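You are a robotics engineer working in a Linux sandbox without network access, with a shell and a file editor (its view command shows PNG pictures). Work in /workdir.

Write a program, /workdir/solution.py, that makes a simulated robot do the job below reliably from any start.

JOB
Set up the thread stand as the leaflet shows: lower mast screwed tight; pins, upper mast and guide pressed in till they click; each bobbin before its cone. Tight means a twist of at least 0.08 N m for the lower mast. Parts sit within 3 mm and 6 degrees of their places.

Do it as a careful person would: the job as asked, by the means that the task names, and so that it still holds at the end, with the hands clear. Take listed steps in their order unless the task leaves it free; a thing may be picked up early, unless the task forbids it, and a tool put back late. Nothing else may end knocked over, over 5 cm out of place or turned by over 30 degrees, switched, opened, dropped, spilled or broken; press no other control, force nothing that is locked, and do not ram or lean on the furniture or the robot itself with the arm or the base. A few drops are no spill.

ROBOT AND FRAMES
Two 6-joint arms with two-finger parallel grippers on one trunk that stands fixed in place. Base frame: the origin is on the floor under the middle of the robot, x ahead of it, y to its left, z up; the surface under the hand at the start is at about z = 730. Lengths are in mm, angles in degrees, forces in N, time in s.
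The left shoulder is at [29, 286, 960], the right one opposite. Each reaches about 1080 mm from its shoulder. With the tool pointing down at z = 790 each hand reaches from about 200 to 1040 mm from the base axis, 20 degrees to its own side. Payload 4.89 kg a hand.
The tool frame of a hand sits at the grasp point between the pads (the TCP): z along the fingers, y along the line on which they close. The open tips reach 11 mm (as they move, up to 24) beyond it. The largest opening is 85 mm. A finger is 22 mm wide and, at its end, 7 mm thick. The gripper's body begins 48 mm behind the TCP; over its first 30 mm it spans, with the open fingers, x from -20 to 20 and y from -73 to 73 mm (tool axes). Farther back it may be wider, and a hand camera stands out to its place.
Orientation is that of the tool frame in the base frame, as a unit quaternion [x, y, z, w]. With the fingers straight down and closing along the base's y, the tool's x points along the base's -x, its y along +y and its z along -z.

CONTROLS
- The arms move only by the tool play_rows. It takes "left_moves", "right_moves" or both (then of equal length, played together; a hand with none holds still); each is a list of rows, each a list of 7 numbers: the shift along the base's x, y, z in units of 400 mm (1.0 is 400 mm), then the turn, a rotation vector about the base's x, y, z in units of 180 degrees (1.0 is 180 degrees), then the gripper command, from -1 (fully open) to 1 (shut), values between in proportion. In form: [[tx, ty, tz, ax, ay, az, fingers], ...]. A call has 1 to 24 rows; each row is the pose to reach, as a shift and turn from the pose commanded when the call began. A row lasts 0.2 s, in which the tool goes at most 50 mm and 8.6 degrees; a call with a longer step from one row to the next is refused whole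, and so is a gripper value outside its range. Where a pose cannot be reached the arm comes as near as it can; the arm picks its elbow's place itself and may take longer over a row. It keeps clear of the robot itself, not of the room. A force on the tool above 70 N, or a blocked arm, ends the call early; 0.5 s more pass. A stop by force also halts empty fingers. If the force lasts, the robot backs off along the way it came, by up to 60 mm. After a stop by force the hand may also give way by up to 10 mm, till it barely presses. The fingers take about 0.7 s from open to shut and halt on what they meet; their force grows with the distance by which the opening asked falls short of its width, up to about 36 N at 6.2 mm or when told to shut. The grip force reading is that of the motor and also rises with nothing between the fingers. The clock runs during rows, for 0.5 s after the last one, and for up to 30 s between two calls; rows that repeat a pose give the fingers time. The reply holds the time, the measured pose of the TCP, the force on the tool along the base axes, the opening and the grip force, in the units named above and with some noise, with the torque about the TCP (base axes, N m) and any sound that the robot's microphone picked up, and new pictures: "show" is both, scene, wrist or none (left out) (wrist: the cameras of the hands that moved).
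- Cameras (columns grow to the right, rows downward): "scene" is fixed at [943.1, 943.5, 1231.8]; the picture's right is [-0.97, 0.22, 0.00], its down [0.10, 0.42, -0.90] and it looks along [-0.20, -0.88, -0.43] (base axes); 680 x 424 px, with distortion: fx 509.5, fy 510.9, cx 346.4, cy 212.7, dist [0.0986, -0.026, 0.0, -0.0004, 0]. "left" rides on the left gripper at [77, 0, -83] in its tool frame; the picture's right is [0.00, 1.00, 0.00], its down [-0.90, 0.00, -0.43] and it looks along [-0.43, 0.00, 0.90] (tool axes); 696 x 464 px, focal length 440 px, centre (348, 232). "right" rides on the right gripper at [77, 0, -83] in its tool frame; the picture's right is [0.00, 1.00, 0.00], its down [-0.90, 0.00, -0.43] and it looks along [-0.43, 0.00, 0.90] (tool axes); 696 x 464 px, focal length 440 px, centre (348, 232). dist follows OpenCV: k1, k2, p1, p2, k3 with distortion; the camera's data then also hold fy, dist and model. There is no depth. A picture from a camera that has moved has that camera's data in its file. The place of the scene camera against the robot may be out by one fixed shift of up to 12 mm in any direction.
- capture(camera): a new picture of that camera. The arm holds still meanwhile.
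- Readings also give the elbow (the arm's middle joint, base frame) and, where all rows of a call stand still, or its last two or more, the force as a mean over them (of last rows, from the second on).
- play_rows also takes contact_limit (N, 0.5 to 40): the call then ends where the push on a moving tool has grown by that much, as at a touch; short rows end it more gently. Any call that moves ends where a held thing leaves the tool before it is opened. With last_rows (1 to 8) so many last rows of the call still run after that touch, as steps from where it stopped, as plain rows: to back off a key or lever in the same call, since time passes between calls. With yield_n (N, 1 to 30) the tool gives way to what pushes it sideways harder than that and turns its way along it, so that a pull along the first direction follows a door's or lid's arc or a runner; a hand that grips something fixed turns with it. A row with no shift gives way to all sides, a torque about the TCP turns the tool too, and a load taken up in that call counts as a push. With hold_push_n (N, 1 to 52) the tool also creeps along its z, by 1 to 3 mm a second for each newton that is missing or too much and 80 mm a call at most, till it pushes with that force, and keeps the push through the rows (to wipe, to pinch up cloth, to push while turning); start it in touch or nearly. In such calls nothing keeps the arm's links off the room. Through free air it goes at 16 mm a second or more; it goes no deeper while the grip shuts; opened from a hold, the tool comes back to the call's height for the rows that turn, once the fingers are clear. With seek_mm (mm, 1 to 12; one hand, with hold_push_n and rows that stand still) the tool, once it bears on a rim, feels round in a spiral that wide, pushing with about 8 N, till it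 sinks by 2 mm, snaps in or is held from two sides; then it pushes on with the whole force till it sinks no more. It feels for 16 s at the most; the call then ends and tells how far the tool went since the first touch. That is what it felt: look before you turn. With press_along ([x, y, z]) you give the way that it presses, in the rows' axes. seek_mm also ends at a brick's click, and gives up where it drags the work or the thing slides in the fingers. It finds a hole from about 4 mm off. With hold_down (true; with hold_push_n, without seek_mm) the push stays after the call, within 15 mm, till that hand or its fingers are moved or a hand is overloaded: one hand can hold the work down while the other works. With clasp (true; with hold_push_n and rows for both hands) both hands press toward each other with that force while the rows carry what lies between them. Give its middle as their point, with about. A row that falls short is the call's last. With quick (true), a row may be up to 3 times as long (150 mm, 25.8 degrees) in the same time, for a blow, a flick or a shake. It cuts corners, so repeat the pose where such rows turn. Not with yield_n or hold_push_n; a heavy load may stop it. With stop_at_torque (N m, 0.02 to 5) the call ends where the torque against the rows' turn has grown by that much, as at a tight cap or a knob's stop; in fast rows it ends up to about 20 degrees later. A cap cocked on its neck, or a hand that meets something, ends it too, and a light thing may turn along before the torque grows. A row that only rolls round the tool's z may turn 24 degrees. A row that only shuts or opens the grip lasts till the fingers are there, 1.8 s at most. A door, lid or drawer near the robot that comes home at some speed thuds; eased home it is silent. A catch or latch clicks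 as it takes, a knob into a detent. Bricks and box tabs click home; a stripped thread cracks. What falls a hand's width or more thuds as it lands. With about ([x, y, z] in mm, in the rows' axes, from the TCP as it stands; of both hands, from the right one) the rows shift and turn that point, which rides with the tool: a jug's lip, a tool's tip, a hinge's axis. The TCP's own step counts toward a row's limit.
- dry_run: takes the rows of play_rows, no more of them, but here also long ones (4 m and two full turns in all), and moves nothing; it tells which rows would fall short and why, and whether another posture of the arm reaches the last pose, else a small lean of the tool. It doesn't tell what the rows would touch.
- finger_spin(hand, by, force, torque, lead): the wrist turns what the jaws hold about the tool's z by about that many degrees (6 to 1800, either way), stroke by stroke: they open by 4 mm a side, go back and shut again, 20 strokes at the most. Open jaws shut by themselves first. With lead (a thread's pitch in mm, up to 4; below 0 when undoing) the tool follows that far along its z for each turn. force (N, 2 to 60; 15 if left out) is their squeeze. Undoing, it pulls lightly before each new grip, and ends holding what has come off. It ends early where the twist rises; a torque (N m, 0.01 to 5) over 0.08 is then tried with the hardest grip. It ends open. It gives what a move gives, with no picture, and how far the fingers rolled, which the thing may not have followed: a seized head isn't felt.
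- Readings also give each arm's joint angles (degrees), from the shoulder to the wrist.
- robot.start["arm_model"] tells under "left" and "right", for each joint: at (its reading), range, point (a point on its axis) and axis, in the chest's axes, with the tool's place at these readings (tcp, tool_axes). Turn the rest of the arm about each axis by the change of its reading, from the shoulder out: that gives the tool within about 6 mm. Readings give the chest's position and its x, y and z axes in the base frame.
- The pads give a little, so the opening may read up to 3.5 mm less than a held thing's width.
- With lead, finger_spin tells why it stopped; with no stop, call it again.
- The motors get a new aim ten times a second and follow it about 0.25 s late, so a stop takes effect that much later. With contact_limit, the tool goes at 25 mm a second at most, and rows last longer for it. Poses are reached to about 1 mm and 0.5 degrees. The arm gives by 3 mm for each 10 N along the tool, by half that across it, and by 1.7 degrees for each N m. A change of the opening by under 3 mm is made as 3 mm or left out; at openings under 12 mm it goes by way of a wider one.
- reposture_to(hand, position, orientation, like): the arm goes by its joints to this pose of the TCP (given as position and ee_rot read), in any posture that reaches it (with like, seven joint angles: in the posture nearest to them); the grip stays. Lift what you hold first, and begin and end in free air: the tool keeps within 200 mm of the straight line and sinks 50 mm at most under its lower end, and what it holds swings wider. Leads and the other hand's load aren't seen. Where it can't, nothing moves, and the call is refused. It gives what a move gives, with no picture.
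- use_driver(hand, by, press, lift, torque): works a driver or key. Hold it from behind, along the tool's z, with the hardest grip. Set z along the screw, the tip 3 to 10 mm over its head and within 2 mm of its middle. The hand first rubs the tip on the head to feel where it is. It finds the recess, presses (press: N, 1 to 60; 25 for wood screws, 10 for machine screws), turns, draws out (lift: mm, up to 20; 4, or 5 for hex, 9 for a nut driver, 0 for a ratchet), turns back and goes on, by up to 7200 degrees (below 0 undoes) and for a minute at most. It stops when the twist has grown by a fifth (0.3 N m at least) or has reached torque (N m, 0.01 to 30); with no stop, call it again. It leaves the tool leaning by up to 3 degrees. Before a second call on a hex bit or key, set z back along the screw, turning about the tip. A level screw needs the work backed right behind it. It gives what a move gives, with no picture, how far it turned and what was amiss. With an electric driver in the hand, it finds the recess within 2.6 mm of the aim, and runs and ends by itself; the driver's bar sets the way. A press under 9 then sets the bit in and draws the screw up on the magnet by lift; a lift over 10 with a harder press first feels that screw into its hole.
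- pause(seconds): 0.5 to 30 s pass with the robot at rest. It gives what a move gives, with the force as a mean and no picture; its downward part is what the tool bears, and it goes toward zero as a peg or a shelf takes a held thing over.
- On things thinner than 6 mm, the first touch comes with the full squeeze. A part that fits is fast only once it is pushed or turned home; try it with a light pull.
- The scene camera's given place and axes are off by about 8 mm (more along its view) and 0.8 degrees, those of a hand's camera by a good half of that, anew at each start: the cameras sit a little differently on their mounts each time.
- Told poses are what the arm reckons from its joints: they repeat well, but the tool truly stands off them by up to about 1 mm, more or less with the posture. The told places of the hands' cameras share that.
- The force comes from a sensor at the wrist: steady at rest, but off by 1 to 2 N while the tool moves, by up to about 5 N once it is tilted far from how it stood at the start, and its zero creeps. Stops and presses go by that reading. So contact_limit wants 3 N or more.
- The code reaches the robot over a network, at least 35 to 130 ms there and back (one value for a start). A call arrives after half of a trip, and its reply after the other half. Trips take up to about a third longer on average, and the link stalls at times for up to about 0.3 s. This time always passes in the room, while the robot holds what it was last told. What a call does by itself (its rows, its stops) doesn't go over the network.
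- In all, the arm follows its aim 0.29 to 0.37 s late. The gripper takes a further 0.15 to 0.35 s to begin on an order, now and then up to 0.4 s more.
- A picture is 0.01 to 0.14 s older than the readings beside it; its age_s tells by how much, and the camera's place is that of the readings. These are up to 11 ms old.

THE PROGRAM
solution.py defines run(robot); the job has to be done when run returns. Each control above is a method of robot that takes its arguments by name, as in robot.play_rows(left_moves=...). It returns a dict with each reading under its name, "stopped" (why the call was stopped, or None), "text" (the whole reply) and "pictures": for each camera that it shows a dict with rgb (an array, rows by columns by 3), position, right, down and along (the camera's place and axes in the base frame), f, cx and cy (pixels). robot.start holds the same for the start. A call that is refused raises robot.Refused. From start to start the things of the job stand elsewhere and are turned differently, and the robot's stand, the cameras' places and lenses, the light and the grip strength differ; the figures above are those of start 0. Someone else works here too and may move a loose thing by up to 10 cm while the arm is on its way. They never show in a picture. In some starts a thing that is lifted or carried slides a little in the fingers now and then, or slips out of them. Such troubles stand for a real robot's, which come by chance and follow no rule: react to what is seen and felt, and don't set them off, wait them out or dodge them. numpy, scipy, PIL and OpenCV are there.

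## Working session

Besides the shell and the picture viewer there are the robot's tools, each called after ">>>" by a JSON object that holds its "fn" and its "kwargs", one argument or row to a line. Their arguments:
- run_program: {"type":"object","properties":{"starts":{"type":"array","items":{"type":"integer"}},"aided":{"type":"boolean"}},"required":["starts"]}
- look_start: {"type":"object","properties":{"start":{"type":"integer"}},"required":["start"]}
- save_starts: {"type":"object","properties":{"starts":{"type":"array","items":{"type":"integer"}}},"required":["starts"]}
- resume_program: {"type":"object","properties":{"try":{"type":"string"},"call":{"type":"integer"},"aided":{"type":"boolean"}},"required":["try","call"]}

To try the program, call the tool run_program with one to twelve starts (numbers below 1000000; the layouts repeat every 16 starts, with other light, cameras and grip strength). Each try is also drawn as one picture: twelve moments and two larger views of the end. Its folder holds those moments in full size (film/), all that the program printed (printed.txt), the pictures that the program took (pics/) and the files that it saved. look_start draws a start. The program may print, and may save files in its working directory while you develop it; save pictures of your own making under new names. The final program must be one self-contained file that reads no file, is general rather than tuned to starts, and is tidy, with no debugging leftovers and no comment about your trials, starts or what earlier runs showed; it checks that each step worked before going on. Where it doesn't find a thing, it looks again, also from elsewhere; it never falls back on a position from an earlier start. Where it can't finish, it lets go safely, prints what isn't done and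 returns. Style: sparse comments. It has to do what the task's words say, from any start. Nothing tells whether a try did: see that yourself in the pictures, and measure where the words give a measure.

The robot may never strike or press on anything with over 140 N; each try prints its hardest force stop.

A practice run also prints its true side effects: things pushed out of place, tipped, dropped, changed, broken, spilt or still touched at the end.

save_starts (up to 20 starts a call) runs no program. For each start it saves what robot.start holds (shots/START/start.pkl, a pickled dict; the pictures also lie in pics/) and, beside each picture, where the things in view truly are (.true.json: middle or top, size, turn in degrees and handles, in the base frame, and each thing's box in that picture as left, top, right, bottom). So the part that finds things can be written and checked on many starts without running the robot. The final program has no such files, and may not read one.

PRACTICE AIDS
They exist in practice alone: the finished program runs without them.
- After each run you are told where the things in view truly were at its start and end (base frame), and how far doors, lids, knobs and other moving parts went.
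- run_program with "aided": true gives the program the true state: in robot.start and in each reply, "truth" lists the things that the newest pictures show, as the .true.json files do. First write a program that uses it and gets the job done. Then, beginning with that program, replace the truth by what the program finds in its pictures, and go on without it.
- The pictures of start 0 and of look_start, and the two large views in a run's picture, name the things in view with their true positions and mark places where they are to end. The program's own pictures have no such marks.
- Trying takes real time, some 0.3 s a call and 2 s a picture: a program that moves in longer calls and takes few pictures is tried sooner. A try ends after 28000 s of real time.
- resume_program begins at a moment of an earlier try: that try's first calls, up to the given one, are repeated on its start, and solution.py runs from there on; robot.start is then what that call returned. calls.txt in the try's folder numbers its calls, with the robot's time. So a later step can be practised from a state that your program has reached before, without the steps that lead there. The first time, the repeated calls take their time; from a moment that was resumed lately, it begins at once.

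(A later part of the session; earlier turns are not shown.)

```bash
cd /workdir && cp solution.py /tmp/final_041.py && rm -rf /tmp/src_041 && cp -r src /tmp/src_041 && sed -n 1,330p solution.py
```

```text
"""Sets up the thread stand in the leaflet's order, by sight (hand cameras), touch and sound.

Lengths are in mm and angles in degrees. Poses are 4 x 4 matrices. The stand's frame lies on top of
its base, x along the row of pins and y towards the mast. A part's frame lies at its foot, z up.
"""
from contextlib import suppress
from dataclasses import dataclass
from functools import lru_cache
from itertools import islice, product

import cv2
import numpy as np
from numpy.linalg import inv, norm
from scipy.spatial.transform import Rotation

X, Y, Z = np.eye(3)


def unit(v):
    return v / np.maximum(norm(v, axis=-1, keepdims=True), 1e-9)


def pose(place=(0, 0, 0), axes=np.eye(3)):
    T = np.eye(4)
    T[:3, :3], T[:3, 3] = axes, place
    return T


def shift(x=0, y=0, z=0):
    return pose((x, y, z))


def turn(axis, degrees):
    return pose(axes=Rotation.from_rotvec(np.radians(degrees) * np.asarray(axis)).as_matrix())


def moved(T, by):
    return pose(T[:3, 3] + by, T[:3, :3])


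def twisted(T, twist):
    """T shifted by twist[:3] and turned about its own origin by twist[3:] (radians)."""
    return pose(T[:3, 3] + twist[:3], Rotation.from_rotvec(twist[3:]).as_matrix() @ T[:3, :3])


def twist_between(A, B):
    return np.r_[B[:3, 3] - A[:3, 3], Rotation.from_matrix(B[:3, :3] @ A[:3, :3].T).as_rotvec()]


def apply(T, points):
    return np.asarray(points, float) @ T[:3, :3].T + T[:3, 3]


def angle(a, b):
    return np.degrees(np.arctan2(norm(np.cross(a, b)), np.dot(a, b)))


def heading(v):
    return np.degrees(np.arctan2(v[1], v[0]))


def wrap(degrees):
    return (degrees + 180) % 360 - 180


def aligned(T, axis):
    """T turned the shortest way so that its z lies along axis."""
    return twisted(T, np.r_[0, 0, 0, unit(np.cross(T[:3, 2], axis)) * np.radians(angle(T[:3, 2], axis))])


def grid(*axes):
    return np.stack(np.meshgrid(*axes, indexing="ij"), -1).reshape(-1, len(axes)).astype(float)


SPINS = np.array([turn(Z, spin) for spin in range(0, 360, 15)])


# ---------------------------------------------------------------- the parts

class Turned:
    """A body of revolution. profile: (radius, height) from foot to top; rims: the circles that show as edges."""

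    def __init__(self, profile, rims=(), place=np.eye(4)):
        self.radii, self.heights = np.array(profile, float).T
        self.rims, self.place, self.back = rims, place, inv(place)
        self.walls = [(a, b) for a, b in zip(profile, profile[1:]) if b[1] > a[1]]
        self.levels = np.concatenate([np.linspace(a[1] + 0.3, b[1] - 0.3, 4) for a, b in self.walls])

    def hides(self, points, eye):
        """Tries each line of sight at some levels and where it passes nearest to the axis."""
        points = apply(self.back, points)
        ray = apply(self.back, eye) - points + 1e-6
        nearest = -np.sum((points * ray)[:, :2], 1) / np.sum(ray[:, :2] ** 2, 1)
        f = np.clip(np.c_[nearest, (self.levels - points[:, 2:]) / ray[:, 2:]], 0, 1)
        x, y, z = points.T[..., None] + f * ray.T[..., None]
        inside = np.hypot(x, y) < np.interp(z, self.heights, self.radii, 0, 0) - 0.3
        return np.any(inside & (f * norm(ray, axis=1)[:, None] > 0.8), 1)

    def outline(self, eye):
        """Points on the rims and flanks as seen from eye, and the edges' directions there."""
        eye = apply(inv(self.place), eye)
        near = unit(eye * [1, 1, 0] + 1e-6 * X)
        across = np.cross(Z, near)
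        points, ways = [np.zeros((0, 3))], [np.zeros((0, 3))]
        for r, z in self.rims:
            t = np.linspace(0, 2 * np.pi, int(np.clip(3 * r, 16, 40)), endpoint=False)[:, None]
            points.append(z * Z + r * (np.cos(t) * near + np.sin(t) * across))
            ways.append(np.cos(t) * across - np.sin(t) * near)
        for (r0, z0), (r1, z1) in self.walls:
            cos = (r0 + (r1 - r0) * (eye[2] - z0) / (z1 - z0)) / max(eye @ near, 1e-3)
            count = int(min((z1 - z0) * unit(eye - z0 * Z) @ near / 2, 5 * r0, 20))
            for side in (-1, 1) if count > 1 and abs(cos) < 0.9 else ():
                out = cos * near + side * np.sqrt(1 - cos ** 2) * across
                way = (z1 - z0) * Z + (r1 - r0) * out
                points.append(z0 * Z + r0 * out + np.linspace(0, 1, count + 2)[1:-1, None] * way)
                ways.append(np.tile(unit(way), (count, 1)))
        return apply(self.place, np.vstack(points)), np.vstack(ways) @ self.place[:3, :3].T

    def solids(self):
        for (r0, z0), (r1, z1) in self.walls:
            cuts = np.linspace(0, 1, 1 + max(1, int(np.ceil(abs(r1 - r0) / 2.5))))
            for f0, f1 in zip(cuts, cuts[1:]):
                r = max(r0 + f0 * (r1 - r0), r0 + f1 * (r1 - r0))
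                yield self.place @ shift(z=z0 + (f0 + f1) / 2 * (z1 - z0)), (r, 0, (f1 - f0) * (z1 - z0) / 2)


class Lines:
    """Flat rectangles (left, right, front, back) and circles (x, y, radius) in the plane z = 0."""

    def __init__(self, rectangles=(), circles=(), spacing=6):
        points, ways = [], []
        for x0, x1, y0, y1 in rectangles:
            for way, line in ((X, grid(np.arange(x0 + 12, x1 - 11, spacing), [y0, y1], [0])),
                              (Y, grid([x0, x1], np.arange(y0 + 12, y1 - 11, spacing), [0]))):
                points.append(line)
                ways.append(np.tile(way, (len(line), 1)))
        t = np.linspace(0, 2 * np.pi, 20, endpoint=False)[:, None]
        for x, y, r in circles:
            points.append([x, y, 0] + r * (np.cos(t) * X + np.sin(t) * Y))
            ways.append(np.cos(t) * Y - np.sin(t) * X)
        self.points, self.ways = np.vstack(points), np.vstack(ways)

    def outline(self, eye):
        return self.points, self.ways


class Shape:
    def __init__(self, *pieces):
        self.pieces = pieces
        self.solids = [solid for piece in pieces for solid in piece.solids()]
        balls = []
        for place, (r, _, half) in self.solids:
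            ring = [(0, 0)] if r < 8 else [(r - 3) * turn(Z, a)[:2, 0] for a in range(0, 360, 45)]
            for z in np.linspace(-half, half, 2 + int(half / 5)) * max(0, 1 - 3 / half):
                balls += [[*apply(place, [x, y, z]), min(r, 3)] for x, y in ring]
        self.balls = np.array(balls)
        self.middle = self.balls[:, :3].mean(0)
        self.size = norm(self.balls[:, :3] - self.middle, axis=1).max() + 3
        self.top = pieces[0].heights[-1]

    def balls_at(self, T):
        return np.c_[apply(T, self.balls[:, :3]), self.balls[:, 3]]

    def outline(self, eye):
        points, ways = map(np.vstack, zip(*(piece.outline(eye) for piece in self.pieces)))
        shown = ~np.any([piece.hides(points, eye) for piece in self.pieces], 0)
        return points[shown], ways[shown]


class Band:
    """A polished rod on its side. Its flanks mirror the mat, so it shows as a light band along its axis, and by its ends."""

    def __init__(self, radius, length):
        self.radius = radius
        self.points = np.vstack([grid([0], [0], np.arange(5, length - 4, 4)), grid([0] * 3, [0], [0.3, length - 0.3])])
        self.inner = (self.points[:, 2:] > 1) & (self.points[:, 2:] < length - 1)

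    def outline(self, eye):
        return self.points, np.where(self.inner, Z, unit(np.cross(Z, eye)))


class Sheet:
    """A thin upright or leaning sheet, from its foot's middle along y, as something that only hides."""

    def __init__(self, half_width, length):
        self.half = np.array([half_width, length / 2])
        self.pieces, self.middle, self.size = [self], length / 2 * Y, norm(self.half)

    def hides(self, points, eye):
        crossing = points + (eye - points) * (points[:, 2:] / (points[:, 2:] - eye[2] + 1e-9))
        return (points[:, 2] * eye[2] < 0) & np.all(abs(crossing - self.middle)[:, :2] < self.half, 1)


def in_sight(points, eye, things):
    """Which of the points none of the things (shape, pose) hides."""
    shown, rays = np.ones(len(points), bool), unit(points - eye)
    for shape, T in things:
        if len(points) and norm(np.cross(rays, apply(T, shape.middle) - eye), axis=1).min() < shape.size:
            back = inv(T)
            for piece in shape.pieces:
                shown &= ~piece.hides(apply(back, points), apply(back, eye))
    return shown


def solids_of(things):
    return [(T @ place, half) for shape, T in things for place, half in shape.solids]


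def box(x0, x1, y0, y1, z0, z1, frame=np.eye(4)):
    """A solid is a pose and half sizes; a half size of zero in y makes it a cylinder."""
    return frame @ shift((x0 + x1) / 2, (y0 + y1) / 2, (z0 + z1) / 2), ((x1 - x0) / 2, (y1 - y0) / 2, (z1 - z0) / 2)


ROW, STUD_Y, PEG_Y = (-80, 0, 80), 54, -52
BASE_HEIGHT, MAT_HEIGHT, TABLE_Z = 16, 8.5, 730
BASE_GILDING = Lines([(-117.5, 117.5, -67.5, 67.5)], [(x, 0, 8.25) for x in ROW])
MAT_EDGES = Lines([(-422, 422, -157, 157)], spacing=12)
STUD = Shape(Turned([(4, 0), (4, 13.5)], [(3.3, 13.5)]))
PEG = Shape(Turned([(2.7, 0), (2.7, 15)], [(2.3, 15)]))
PIN_CUP, MAST_CUP = (Shape(Turned([(11, 0), (11, top)], [(11, 0), (11, top)])) for top in (21.5, 17.7))
LEAFLET, LEAFLET_PLACE = Sheet(213, 302), shift(0, 171, -8) @ turn(X, 60)
THREADS = {"red": (-0.55, 0.9, -0.18), "cream": (0.45, 0.16, -0.25), "teal": (0.1, -0.43, -0.15)}
WHITE, BLACK = (0.5, 0.12, -0.15), (-0.75, 0.18, -0.15)
STEEL, CHROME, BRASSY = (0, 0.15, -0.12), (0.3, 0.12, -0.12), (0, 0.17, -0.3)


@dataclass(eq=False)
class Kind:
    name: str
    shape: Shape
    colour: tuple       # log green, log red/green and log blue/green, less those of the mat
    hold: float         # the height on its axis at which it is gripped
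    depth: float        # how far the fingertips go beyond that
    lying: float        # its tilt when it lies on its side
    travel: float       # how far it slides from first touch to its seat
    click: float = 0    # the push that snaps it in, if it snaps
    rack: Shape = None  # what it is stored in or on
    thread: float = 0   # how much of the travel is made by screwing
    brim: float = 0     # the height of a flange or arm that the closing fingertips must pass above

    def __post_init__(self):
        self.stored = Shape(*self.shape.pieces, *self.rack.pieces) if self.rack else self.shape

    @property
    def width(self):
        body = self.shape.pieces[0]
        return 2 * np.interp(self.hold - self.depth, body.heights, body.radii)


@dataclass(eq=False)
class Part:
    kind: Kind
    pose: np.ndarray = None     # None while it is held or missing
    seated: bool = False

    def is_at(self, place):
        """Is it at place, or short of it only by what a push or screwing will make up?"""
        off = apply(self.pose, self.kind.shape.middle) - apply(place, self.kind.shape.middle)
        return norm(off[:2]) < 2.5 and abs(off[2]) < (9 if self.kind.click or self.kind.thread else 3)


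@dataclass
class Load:
    part: Part
    inside: np.ndarray          # the part's pose in the tool frame
    width: float

    @property
    def hold(self):
        """The height on the part's axis that is nearest to the pads."""
        return apply(inv(self.inside), 14 * Z)[2]

    def balls(self):
        return self.part.kind.shape.balls_at(self.inside)


CONE = Shape(Turned([(23, 0), (27.1, 10), (18.5, 86), (17.1, 87.9), (8.6, 88.7), (8.6, 95)],
                    [(27.1, 10), (17.1, 87.9), (8.6, 95), (5.7, 95)]))
BOBBIN = Shape(Turned([(9.75, 0), (9.75, 11.2)], [(9.75, 1), (9.75, 10.9), (4, 10.9)]))
LYING_PIN = Band(4, 126)

LOWER_MAST = Kind("lower mast",
                  Shape(Turned([(12.7, 0), (12.7, 16), (7, 16), (7, 100)],
                               [(12.7, 0), (12.7, 16), (7, 16), (7, 100), (4.3, 100)])),
                  BRASSY, hold=82, depth=12, lying=93.5, travel=13.5, rack=STUD, thread=4)
PIN = Kind("pin",
           Shape(Turned([(4, 0), (4, 124.7), (2.7, 126)], [(3.9, 0.5), (4, 124.7), (2.7, 126)])),
           STEEL, hold=112, depth=10, lying=90, travel=12, click=21, rack=PIN_CUP)
HOLDER = Kind("cone holder",
              Shape(Turned([(24.2, 0), (24.2, 3), (15, 3), (11.5, 39.7)], [(24.2, 0), (24.2, 3), (4.1, 39.7)])),
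              WHITE, hold=30, depth=8, lying=109, travel=114)
CONES = [Kind(f"{name} cone", CONE, colour, hold=70, depth=12, lying=97, travel=110) for name, colour in THREADS.items()]
CAP = Kind("cap",
           Shape(Turned([(13.9, 0), (13.9, 2.3), (8.4, 2.3), (8.4, 18.7), (4, 21)], [(13.9, 0), (13.9, 2.3), (8.4, 18.7)])),
           BLACK, hold=15, depth=9, lying=109, travel=15, brim=2.3)
BOBBINS = [Kind(f"{name} bobbin", BOBBIN, colour, hold=6, depth=3.5, lying=90, travel=15) for name, colour in THREADS.items()]
UPPER_MAST = Kind("upper mast",
                  Shape(Turned([(3.9, 0), (3.9, 20), (6.9, 20), (6.9, 32), (5, 32), (5, 104), (3.4, 104), (3.4, 115), (2.3, 116)],
                               [(3.9, 1), (6.9, 20), (6.9, 32), (5, 32), (5, 104), (3.4, 115), (2.3, 116)])),
                  STEEL, hold=90, depth=10, lying=91.4, travel=19, click=24, rack=MAST_CUP)
GUIDE = Kind("guide",
             Shape(Turned([(8, 0), (8, 16), (4, 18)], [(8, 16)]),
                   Turned([(1.9, 8), (1.9, 45)], place=shift(z=2) @ turn(X, 90)),
                   *[Turned([(1.9, 9), (1.9, 71)], place=shift(0, -54, 2) @ turn(Y, a)) for a in (90, -90)],
                   *[Turned([(8.6, 0), (8.6, 3.7)], [(8.6, 3.7), (4.2, 3.7)], shift(x, -54)) for x in ROW]),
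             CHROME, hold=11.5, depth=6, lying=165, travel=12, click=30, brim=3.5)

# The leaflet's steps: what goes where in the stand's frame.
STEPS = [(LOWER_MAST, (0, STUD_Y, 0)),
         *[(PIN, (x, 0, -12)) for x in ROW],
         *[(HOLDER, (x, 0, 0)) for x in ROW],
         *[(cone, (x, 0, 4)) for cone, x in zip(CONES, ROW)],
         *[(CAP, (x, 0, 99)) for x in ROW],
         *[(bobbin, (x, PEG_Y, 0)) for bobbin, x in zip(BOBBINS, ROW)],
         (UPPER_MAST, (0, STUD_Y, 81)),
         (GUIDE, (0, STUD_Y, 185))]


# ---------------------------------------------------------------- the robot

FINGERS_DOWN = turn(Y, 180)
CAMERA = shift(77.1, 0, -82.6) @ turn(Y, -25.4) @ turn(Z, 90)
WIDEST, PAD_HALF = 85, 11
UPPER_ARM, FOREARM, WRIST_ASIDE, WRIST_LINK, WRIST_TO_TCP = 425, 392, 134, 100, 242
SHOULDERS = {"left": np.array([60., 420, 960]), "right": np.array([60., -420, 960])}
ROW_MM, ROW_DEGREES, CALL_ROWS = 42, 8, 24
ROW_UNITS = np.repeat([400, np.pi], 3)
GIVE = 0.53                   # mm for each newton
STAND_OFF, SPARE = 70, 16     # how far back the hand takes its last look, and how much wider than a part it opens
```

>>> {"fn": "run_program", "kwargs": {
  "starts": [217,218,219,220,221,223]
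}}

```text
start 217: the program ran to its end; ended at 907 s after 389 calls; force stops 0; side effects: none; picture: runs/041_start217/film.png
truly, at the start (base frame, mm): stand base middle [744.0, 86.0, 754.0], turned -134.0 degrees; cone holder middle [852.0, 251.0, 759.0], turned -46.0 degrees; red thread cone middle [589.0, -27.0, 786.0], turned -82.0 degrees; spool cap middle [665.0, 191.0, 749.0], turned -156.0 degrees; red wound bobbin middle [886.0, 47.0, 745.0], turned -134.0 degrees; cone holder middle [801.0, 344.0, 759.0], turned -179.0 degrees; cream thread cone middle [721.0, 251.0, 786.0], turned -157.0 degrees; spool cap middle [648.0, -65.0, 749.0], turned 19.0 degrees; cream wound bobbin middle [764.0, -81.0, 745.0], turned 149.0 degrees; cone holder middle [1019.0, 337.0, 759.0], turned 163.0 degrees; teal thread cone middle [915.0, 200.0, 786.0], turned -146.0 degrees; spool cap middle [629.0, 145.0, 749.0], turned -107.0 degrees; teal wound bobbin middle [845.0, 4.0, 745.0], turned -134.0 degrees; spool pin middle [1056.0, 210.0, 802.0], turned -134.0 degrees; spool pin middle [1018.0, 170.0, 802.0], turned -134.0 degrees; spool pin middle [980.0, 131.0, 802.0], turned -134.0 degrees
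truly, at the end (base frame, mm): stand base middle [745.0, 86.0, 754.0], turned -134.0 degrees; cone holder middle [690.0, 29.0, 775.0], turned 14.0 degrees; red thread cone middle [801.0, 144.0, 806.0], turned -67.0 degrees; spool cap middle [802.0, 144.0, 864.0], turned -155.0 degrees; red wound bobbin middle [762.0, 180.0, 761.0], turned 152.0 degrees; cone holder middle [746.0, 87.0, 775.0], turned -103.0 degrees; cream thread cone middle [746.0, 87.0, 806.0], turned -112.0 degrees; spool cap middle [747.0, 87.0, 864.0], turned 34.0 degrees; cream wound bobbin middle [707.0, 122.0, 761.0], turned 134.0 degrees; cone holder middle [800.0, 145.0, 775.0], turned 87.0 degrees; teal thread cone middle [690.0, 30.0, 806.0], turned -163.0 degrees; spool cap middle [691.0, 29.0, 864.0], turned -122.0 degrees; teal wound bobbin middle [652.0, 65.0, 761.0], turned -147.0 degrees; lower mast middle [784.0, 49.0, 805.0], turned -119.0 degrees; upper mast middle [784.0, 49.0, 893.0], turned -104.0 degrees; thread guide middle [764.0, 68.0, 948.0], turned -133.0 degrees
teal cone: it sticks 5 mm above its seat

start 218: the program ran to its end; ended at 782 s after 347 calls; force stops 0; side effects: none; picture: runs/041_start218/film.png
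truly, at the start (base frame, mm): stand base middle [725.0, 124.0, 754.0], turned -135.0 degrees; cone holder middle [836.0, 270.0, 759.0], turned -135.0 degrees; red thread cone middle [702.0, -276.0, 777.0], turned -26.0 degrees; spool cap middle [569.0, 181.0, 746.0], turned 120.0 degrees; red wound bobbin middle [750.0, -21.0, 745.0], turned 180.0 degrees; cone holder middle [887.0, 396.0, 759.0], turned 91.0 degrees; cream thread cone middle [975.0, 286.0, 786.0], turned 97.0 degrees; spool cap middle [535.0, 146.0, 746.0], turned -158.0 degrees; cream wound bobbin middle [766.0, -59.0, 745.0], turned 131.0 degrees; cone holder middle [777.0, 387.0, 757.0], turned 75.0 degrees; teal thread cone middle [928.0, 208.0, 786.0], turned -10.0 degrees; spool cap middle [446.0, -121.0, 749.0], turned 7.0 degrees; teal wound bobbin middle [824.0, 39.0, 745.0], turned -135.0 degrees; spool pin middle [1040.0, 240.0, 802.0], turned -135.0 degrees; spool pin middle [1001.0, 201.0, 802.0], turned -135.0 degrees; spool pin middle [962.0, 162.0, 802.0], turned -135.0 degrees
truly, at the end (base frame, mm): stand base middle [725.0, 124.0, 754.0], turned -135.0 degrees; cone holder middle [668.0, 67.0, 775.0], turned -74.0 degrees; red thread cone middle [782.0, 181.0, 806.0], turned 18.0 degrees; spool cap middle [669.0, 67.0, 864.0], turned 106.0 degrees; red wound bobbin middle [745.0, 217.0, 761.0], turned 75.0 degrees; cone holder middle [725.0, 124.0, 775.0], turned 137.0 degrees; cream thread cone middle [725.0, 123.0, 806.0], turned 128.0 degrees; spool cap middle [725.0, 124.0, 864.0], turned -160.0 degrees; cream wound bobbin middle [688.0, 161.0, 761.0], turned 117.0 degrees; cone holder middle [782.0, 180.0, 775.0], turned 61.0 degrees; teal thread cone middle [668.0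, 67.0, 806.0], turned -25.0 degrees; spool cap middle [782.0, 180.0, 864.0], turned 37.0 degrees; teal wound bobbin middle [632.0, 104.0, 761.0], turned 119.0 degrees; lower mast middle [763.0, 85.0, 805.0], turned -120.0 degrees; upper mast middle [763.0, 86.0, 893.0], turned -105.0 degrees; thread guide middle [744.0, 105.0, 948.0], turned -136.0 degrees

start 219: the program ran to its end; ended at 826 s after 360 calls; force stops 0; side effects: none; picture: runs/041_start219/film.png
truly, at the start (base frame, mm): stand base middle [425.0, 550.0, 754.0], turned -90.0 degrees; cone holder middle [407.0, 721.0, 759.0], turned -15.0 degrees; red thread cone middle [579.0, 349.0, 786.0], turned -98.0 degrees; spool cap middle [366.0, 350.0, 749.0], turned -119.0 degrees; red wound bobbin middle [523.0, 712.0, 745.0], turned 105.0 degrees; cone holder middle [456.0, 947.0, 759.0], turned 113.0 degrees; cream thread cone middle [672.0, 838.0, 777.0], turned -159.0 degrees; spool cap middle [435.0, 336.0, 749.0], turned 18.0 degrees; cream wound bobbin middle [590.0, 467.0, 745.0], turned 40.0 degrees; cone holder middle [303.0, 832.0, 759.0], turned -122.0 degrees; teal thread cone middle [485.0, 765.0, 786.0], turned -90.0 degrees; spool cap middle [274.0, 624.0, 745.0], turned 115.0 degrees; teal wound bobbin middle [524.0, 465.0, 745.0], turned 172.0 degrees; spool pin middle [565.0, 855.0, 802.0], turned -90.0 degrees; spool pin middle [565.0, 800.0, 802.0], turned -90.0 degrees; spool pin middle [565.0, 745.0, 802.0], turned -90.0 degrees
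truly, at the end (base frame, mm): stand base middle [425.0, 550.0, 754.0], turned -90.0 degrees; cone holder middle [425.0, 630.0, 775.0], turned -15.0 degrees; red thread cone middle [424.0, 630.0, 806.0], turned -53.0 degrees; spool cap middle [425.0, 550.0, 864.0], turned -89.0 degrees; red wound bobbin middle [374.0, 630.0, 761.0], turned 75.0 degrees; cone holder middle [425.0, 550.0, 775.0], turned 113.0 degrees; cream thread cone middle [425.0, 549.0, 806.0], turned -144.0 degrees; spool cap middle [424.0, 630.0, 864.0], turned 63.0 degrees; cream wound bobbin middle [373.0, 550.0, 761.0], turned 25.0 degrees; cone holder middle [425.0, 469.0, 775.0], turned 13.0 degrees; teal thread cone middle [425.0, 470.0, 806.0], turned -120.0 degrees; spool cap middle [424.0, 470.0, 864.0], turned 27.0 degrees; teal wound bobbin middle [373.0, 470.0, 761.0], turned 155.0 degrees; lower mast middle [479.0, 550.0, 805.0], turned -60.0 degrees; upper mast middle [479.0, 550.0, 893.0], turned -41.0 degrees; thread guide middle [452.0, 548.0, 948.0], turned -86.0 degrees
cream cone: it is not where it was

start 220: the program ran to its end; ended at 1768 s after 787 calls; force stops 0; side effects: none; picture: runs/041_start220/film.png
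truly, at the start (base frame, mm): stand base middle [461.0, 519.0, 754.0], turned -90.0 degrees; cone holder middle [435.0, 700.0, 759.0], turned -90.0 degrees; red thread cone middle [612.0, 124.0, 786.0], turned -150.0 degrees; spool cap middle [660.0, 211.0, 747.0], turned 99.0 degrees; red wound bobbin middle [591.0, 589.0, 745.0], turned -90.0 degrees; cone holder middle [428.0, 880.0, 759.0], turned -74.0 degrees; cream thread cone middle [355.0, 829.0, 786.0], turned -96.0 degrees; spool cap middle [365.0, 363.0, 749.0], turned -144.0 degrees; cream wound bobbin middle [578.0, 423.0, 745.0], turned -18.0 degrees; cone holder middle [540.0, 797.0, 759.0], turned -180.0 degrees; teal thread cone middle [509.0, 707.0, 786.0], turned 169.0 degrees; spool cap middle [335.0, 498.0, 749.0], turned 149.0 degrees; teal wound bobbin middle [619.0, 380.0, 745.0], turned 120.0 degrees; spool pin middle [600.0, 824.0, 802.0], turned -90.0 degrees; spool pin middle [600.0, 769.0, 802.0], turned -90.0 degrees; spool pin middle [600.0, 714.0, 802.0], turned -90.0 degrees
truly, at the end (base frame, mm): stand base middle [461.0, 518.0, 754.0], turned -90.0 degrees; cone holder middle [461.0, 598.0, 775.0], turned -104.0 degrees; red thread cone middle [612.0, 124.0, 786.0], turned -150.0 degrees; spool cap middle [660.0, 211.0, 747.0], turned 100.0 degrees; red wound bobbin middle [591.0, 589.0, 745.0], turned -90.0 degrees; cone holder middle [462.0, 518.0, 775.0], turned -30.0 degrees; cream thread cone middle [355.0, 829.0, 786.0], turned -96.0 degrees; spool cap middle [365.0, 363.0, 749.0], turned -144.0 degrees; cream wound bobbin middle [578.0, 423.0, 745.0], turned -18.0 degrees; cone holder middle [584.0, 742.0, 769.0], turned -157.0 degrees; teal thread cone middle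 [509.0, 707.0, 786.0], turned 169.0 degrees; spool cap middle [335.0, 498.0, 749.0], turned 149.0 degrees; teal wound bobbin middle [619.0, 380.0, 745.0], turned 120.0 degrees; spool pin middle [462.0, 438.0, 806.0], turned -120.0 degrees; spool pin middle [462.0, 518.0, 806.0], turned -105.0 degrees; spool pin middle [461.0, 599.0, 806.0], turned -90.0 degrees
cone holder: it slipped out of the fingers
cone holder: it is nowhere in sight
cone holder: it is nowhere in sight
cone holder: it is nowhere in sight
cone holder: it is nowhere in sight
cone holder: it is nowhere in sight
cone holder: it is nowhere in sight
cone holder: it is nowhere in sight
cone holder: it is nowhere in sight
cone holder: it is nowhere in sight
Stopped: the cone holder could not be fitted. Not done: cone holder, red cone, cream cone, teal cone, cap, cap, cap, red bobbin, cream bobbin, teal bobbin, upper mast, guide

start 221: the program ran to its end; ended at 862 s after 371 calls; force stops 0; side effects: none; picture: runs/041_start221/film.png
truly, at the start (base frame, mm): stand base middle [725.0, 53.0, 754.0], turned -135.0 degrees; cone holder middle [836.0, 199.0, 759.0], turned -135.0 degrees; red thread cone middle [666.0, -367.0, 753.0], turned -137.0 degrees; spool cap middle [682.0, -177.0, 749.0], turned 150.0 degrees; red wound bobbin middle [735.0, -108.0, 745.0], turned 79.0 degrees; cone holder middle [744.0, 228.0, 759.0], turned -44.0 degrees; cream thread cone middle [660.0, 162.0, 786.0], turned -110.0 degrees; spool cap middle [657.0, -277.0, 749.0], turned -123.0 degrees; cream wound bobbin middle [863.0, 122.0, 745.0], turned 125.0 degrees; cone holder middle [899.0, 331.0, 759.0], turned 58.0 degrees; teal thread cone middle [919.0, 162.0, 786.0], turned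 -135.0 degrees; spool cap middle [524.0, 85.0, 740.0], turned 114.0 degrees; teal wound bobbin middle [824.0, -32.0, 745.0], turned -135.0 degrees; spool pin middle [1039.0, 170.0, 802.0], turned -135.0 degrees; spool pin middle [1001.0, 131.0, 802.0], turned -135.0 degrees; spool pin middle [962.0, 92.0, 802.0], turned -135.0 degrees
truly, at the end (base frame, mm): stand base middle [725.0, 53.0, 754.0], turned -135.0 degrees; cone holder middle [668.0, -4.0, 775.0], turned -75.0 degrees; red thread cone middle [781.0, 109.0, 806.0], turned -48.0 degrees; spool cap middle [782.0, 109.0, 864.0], turned -61.0 degrees; red wound bobbin middle [745.0, 146.0, 761.0], turned 63.0 degrees; cone holder middle [725.0, 53.0, 775.0], turned 46.0 degrees; cream thread cone middle [725.0, 53.0, 806.0], turned -125.0 degrees; spool cap middle [726.0, 53.0, 864.0], turned -93.0 degrees; cream wound bobbin middle [689.0, 89.0, 761.0], turned 65.0 degrees; cone holder middle [782.0, 109.0, 775.0], turned 43.0 degrees; teal thread cone middle [668.0, -3.0, 806.0], turned -135.0 degrees; spool cap middle [669.0, -4.0, 864.0], turned 99.0 degrees; teal wound bobbin middle [632.0, 32.0, 761.0], turned -150.0 degrees; lower mast middle [763.0, 15.0, 805.0], turned -120.0 degrees; upper mast middle [763.0, 15.0, 893.0], turned -104.0 degrees; thread guide middle [743.0, 33.0, 948.0], turned -133.0 degrees

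start 223: the program ran to its end; ended at 892 s after 393 calls; force stops 0; side effects: none; picture: runs/041_start223/film.png
truly, at the start (base frame, mm): stand base middle [425.0, 550.0, 754.0], turned -90.0 degrees; cone holder middle [400.0, 732.0, 759.0], turned -90.0 degrees; red thread cone middle [510.0, 358.0, 786.0], turned -134.0 degrees; spool cap middle [303.0, 354.0, 749.0], turned -85.0 degrees; red wound bobbin middle [588.0, 711.0, 745.0], turned 178.0 degrees; cone holder middle [700.0, 819.0, 750.0], turned 116.0 degrees; cream thread cone middle [597.0, 912.0, 786.0], turned -69.0 degrees; spool cap middle [613.0, 308.0, 749.0], turned -175.0 degrees; cream wound bobbin middle [592.0, 466.0, 745.0], turned 103.0 degrees; cone holder middle [293.0, 836.0, 759.0], turned 106.0 degrees; teal thread cone middle [511.0, 741.0, 786.0], turned 36.0 degrees; spool cap middle [263.0, 641.0, 740.0], turned -138.0 degrees; teal wound bobbin middle [555.0, 560.0, 745.0], turned -90.0 degrees; spool pin middle [565.0, 855.0, 802.0], turned -90.0 degrees; spool pin middle [565.0, 800.0, 802.0], turned -90.0 degrees; spool pin middle [565.0, 745.0, 802.0], turned -90.0 degrees
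truly, at the end (base frame, mm): stand base middle [425.0, 550.0, 754.0], turned -90.0 degrees; cone holder middle [425.0, 550.0, 775.0], turned -90.0 degrees; red thread cone middle [425.0, 630.0, 806.0], turned -89.0 degrees; spool cap middle [425.0, 470.0, 864.0], turned -85.0 degrees; red wound bobbin middle [373.0, 630.0, 761.0], turned -166.0 degrees; cone holder middle [425.0, 630.0, 775.0], turned 131.0 degrees; cream thread cone middle [425.0, 550.0, 806.0], turned -24.0 degrees; spool cap middle [425.0, 628.0, 864.0], turned -130.0 degrees; cream wound bobbin middle [373.0, 550.0, 761.0], turned 90.0 degrees; cone holder middle [425.0, 470.0, 775.0], turned -119.0 degrees; teal thread cone middle [424.0, 470.0, 806.0], turned 22.0 degrees; spool cap middle [424.0, 550.0, 864.0], turned -168.0 degrees; teal wound bobbin middle [373.0, 470.0, 761.0], turned 118.0 degrees; lower mast middle [479.0, 550.0, 805.0], turned -60.0 degrees; upper mast middle [479.0, 550.0, 893.0], turned -44.0 degrees; thread guide middle [451.0, 549.0, 948.0], turned -89.0 degrees
```

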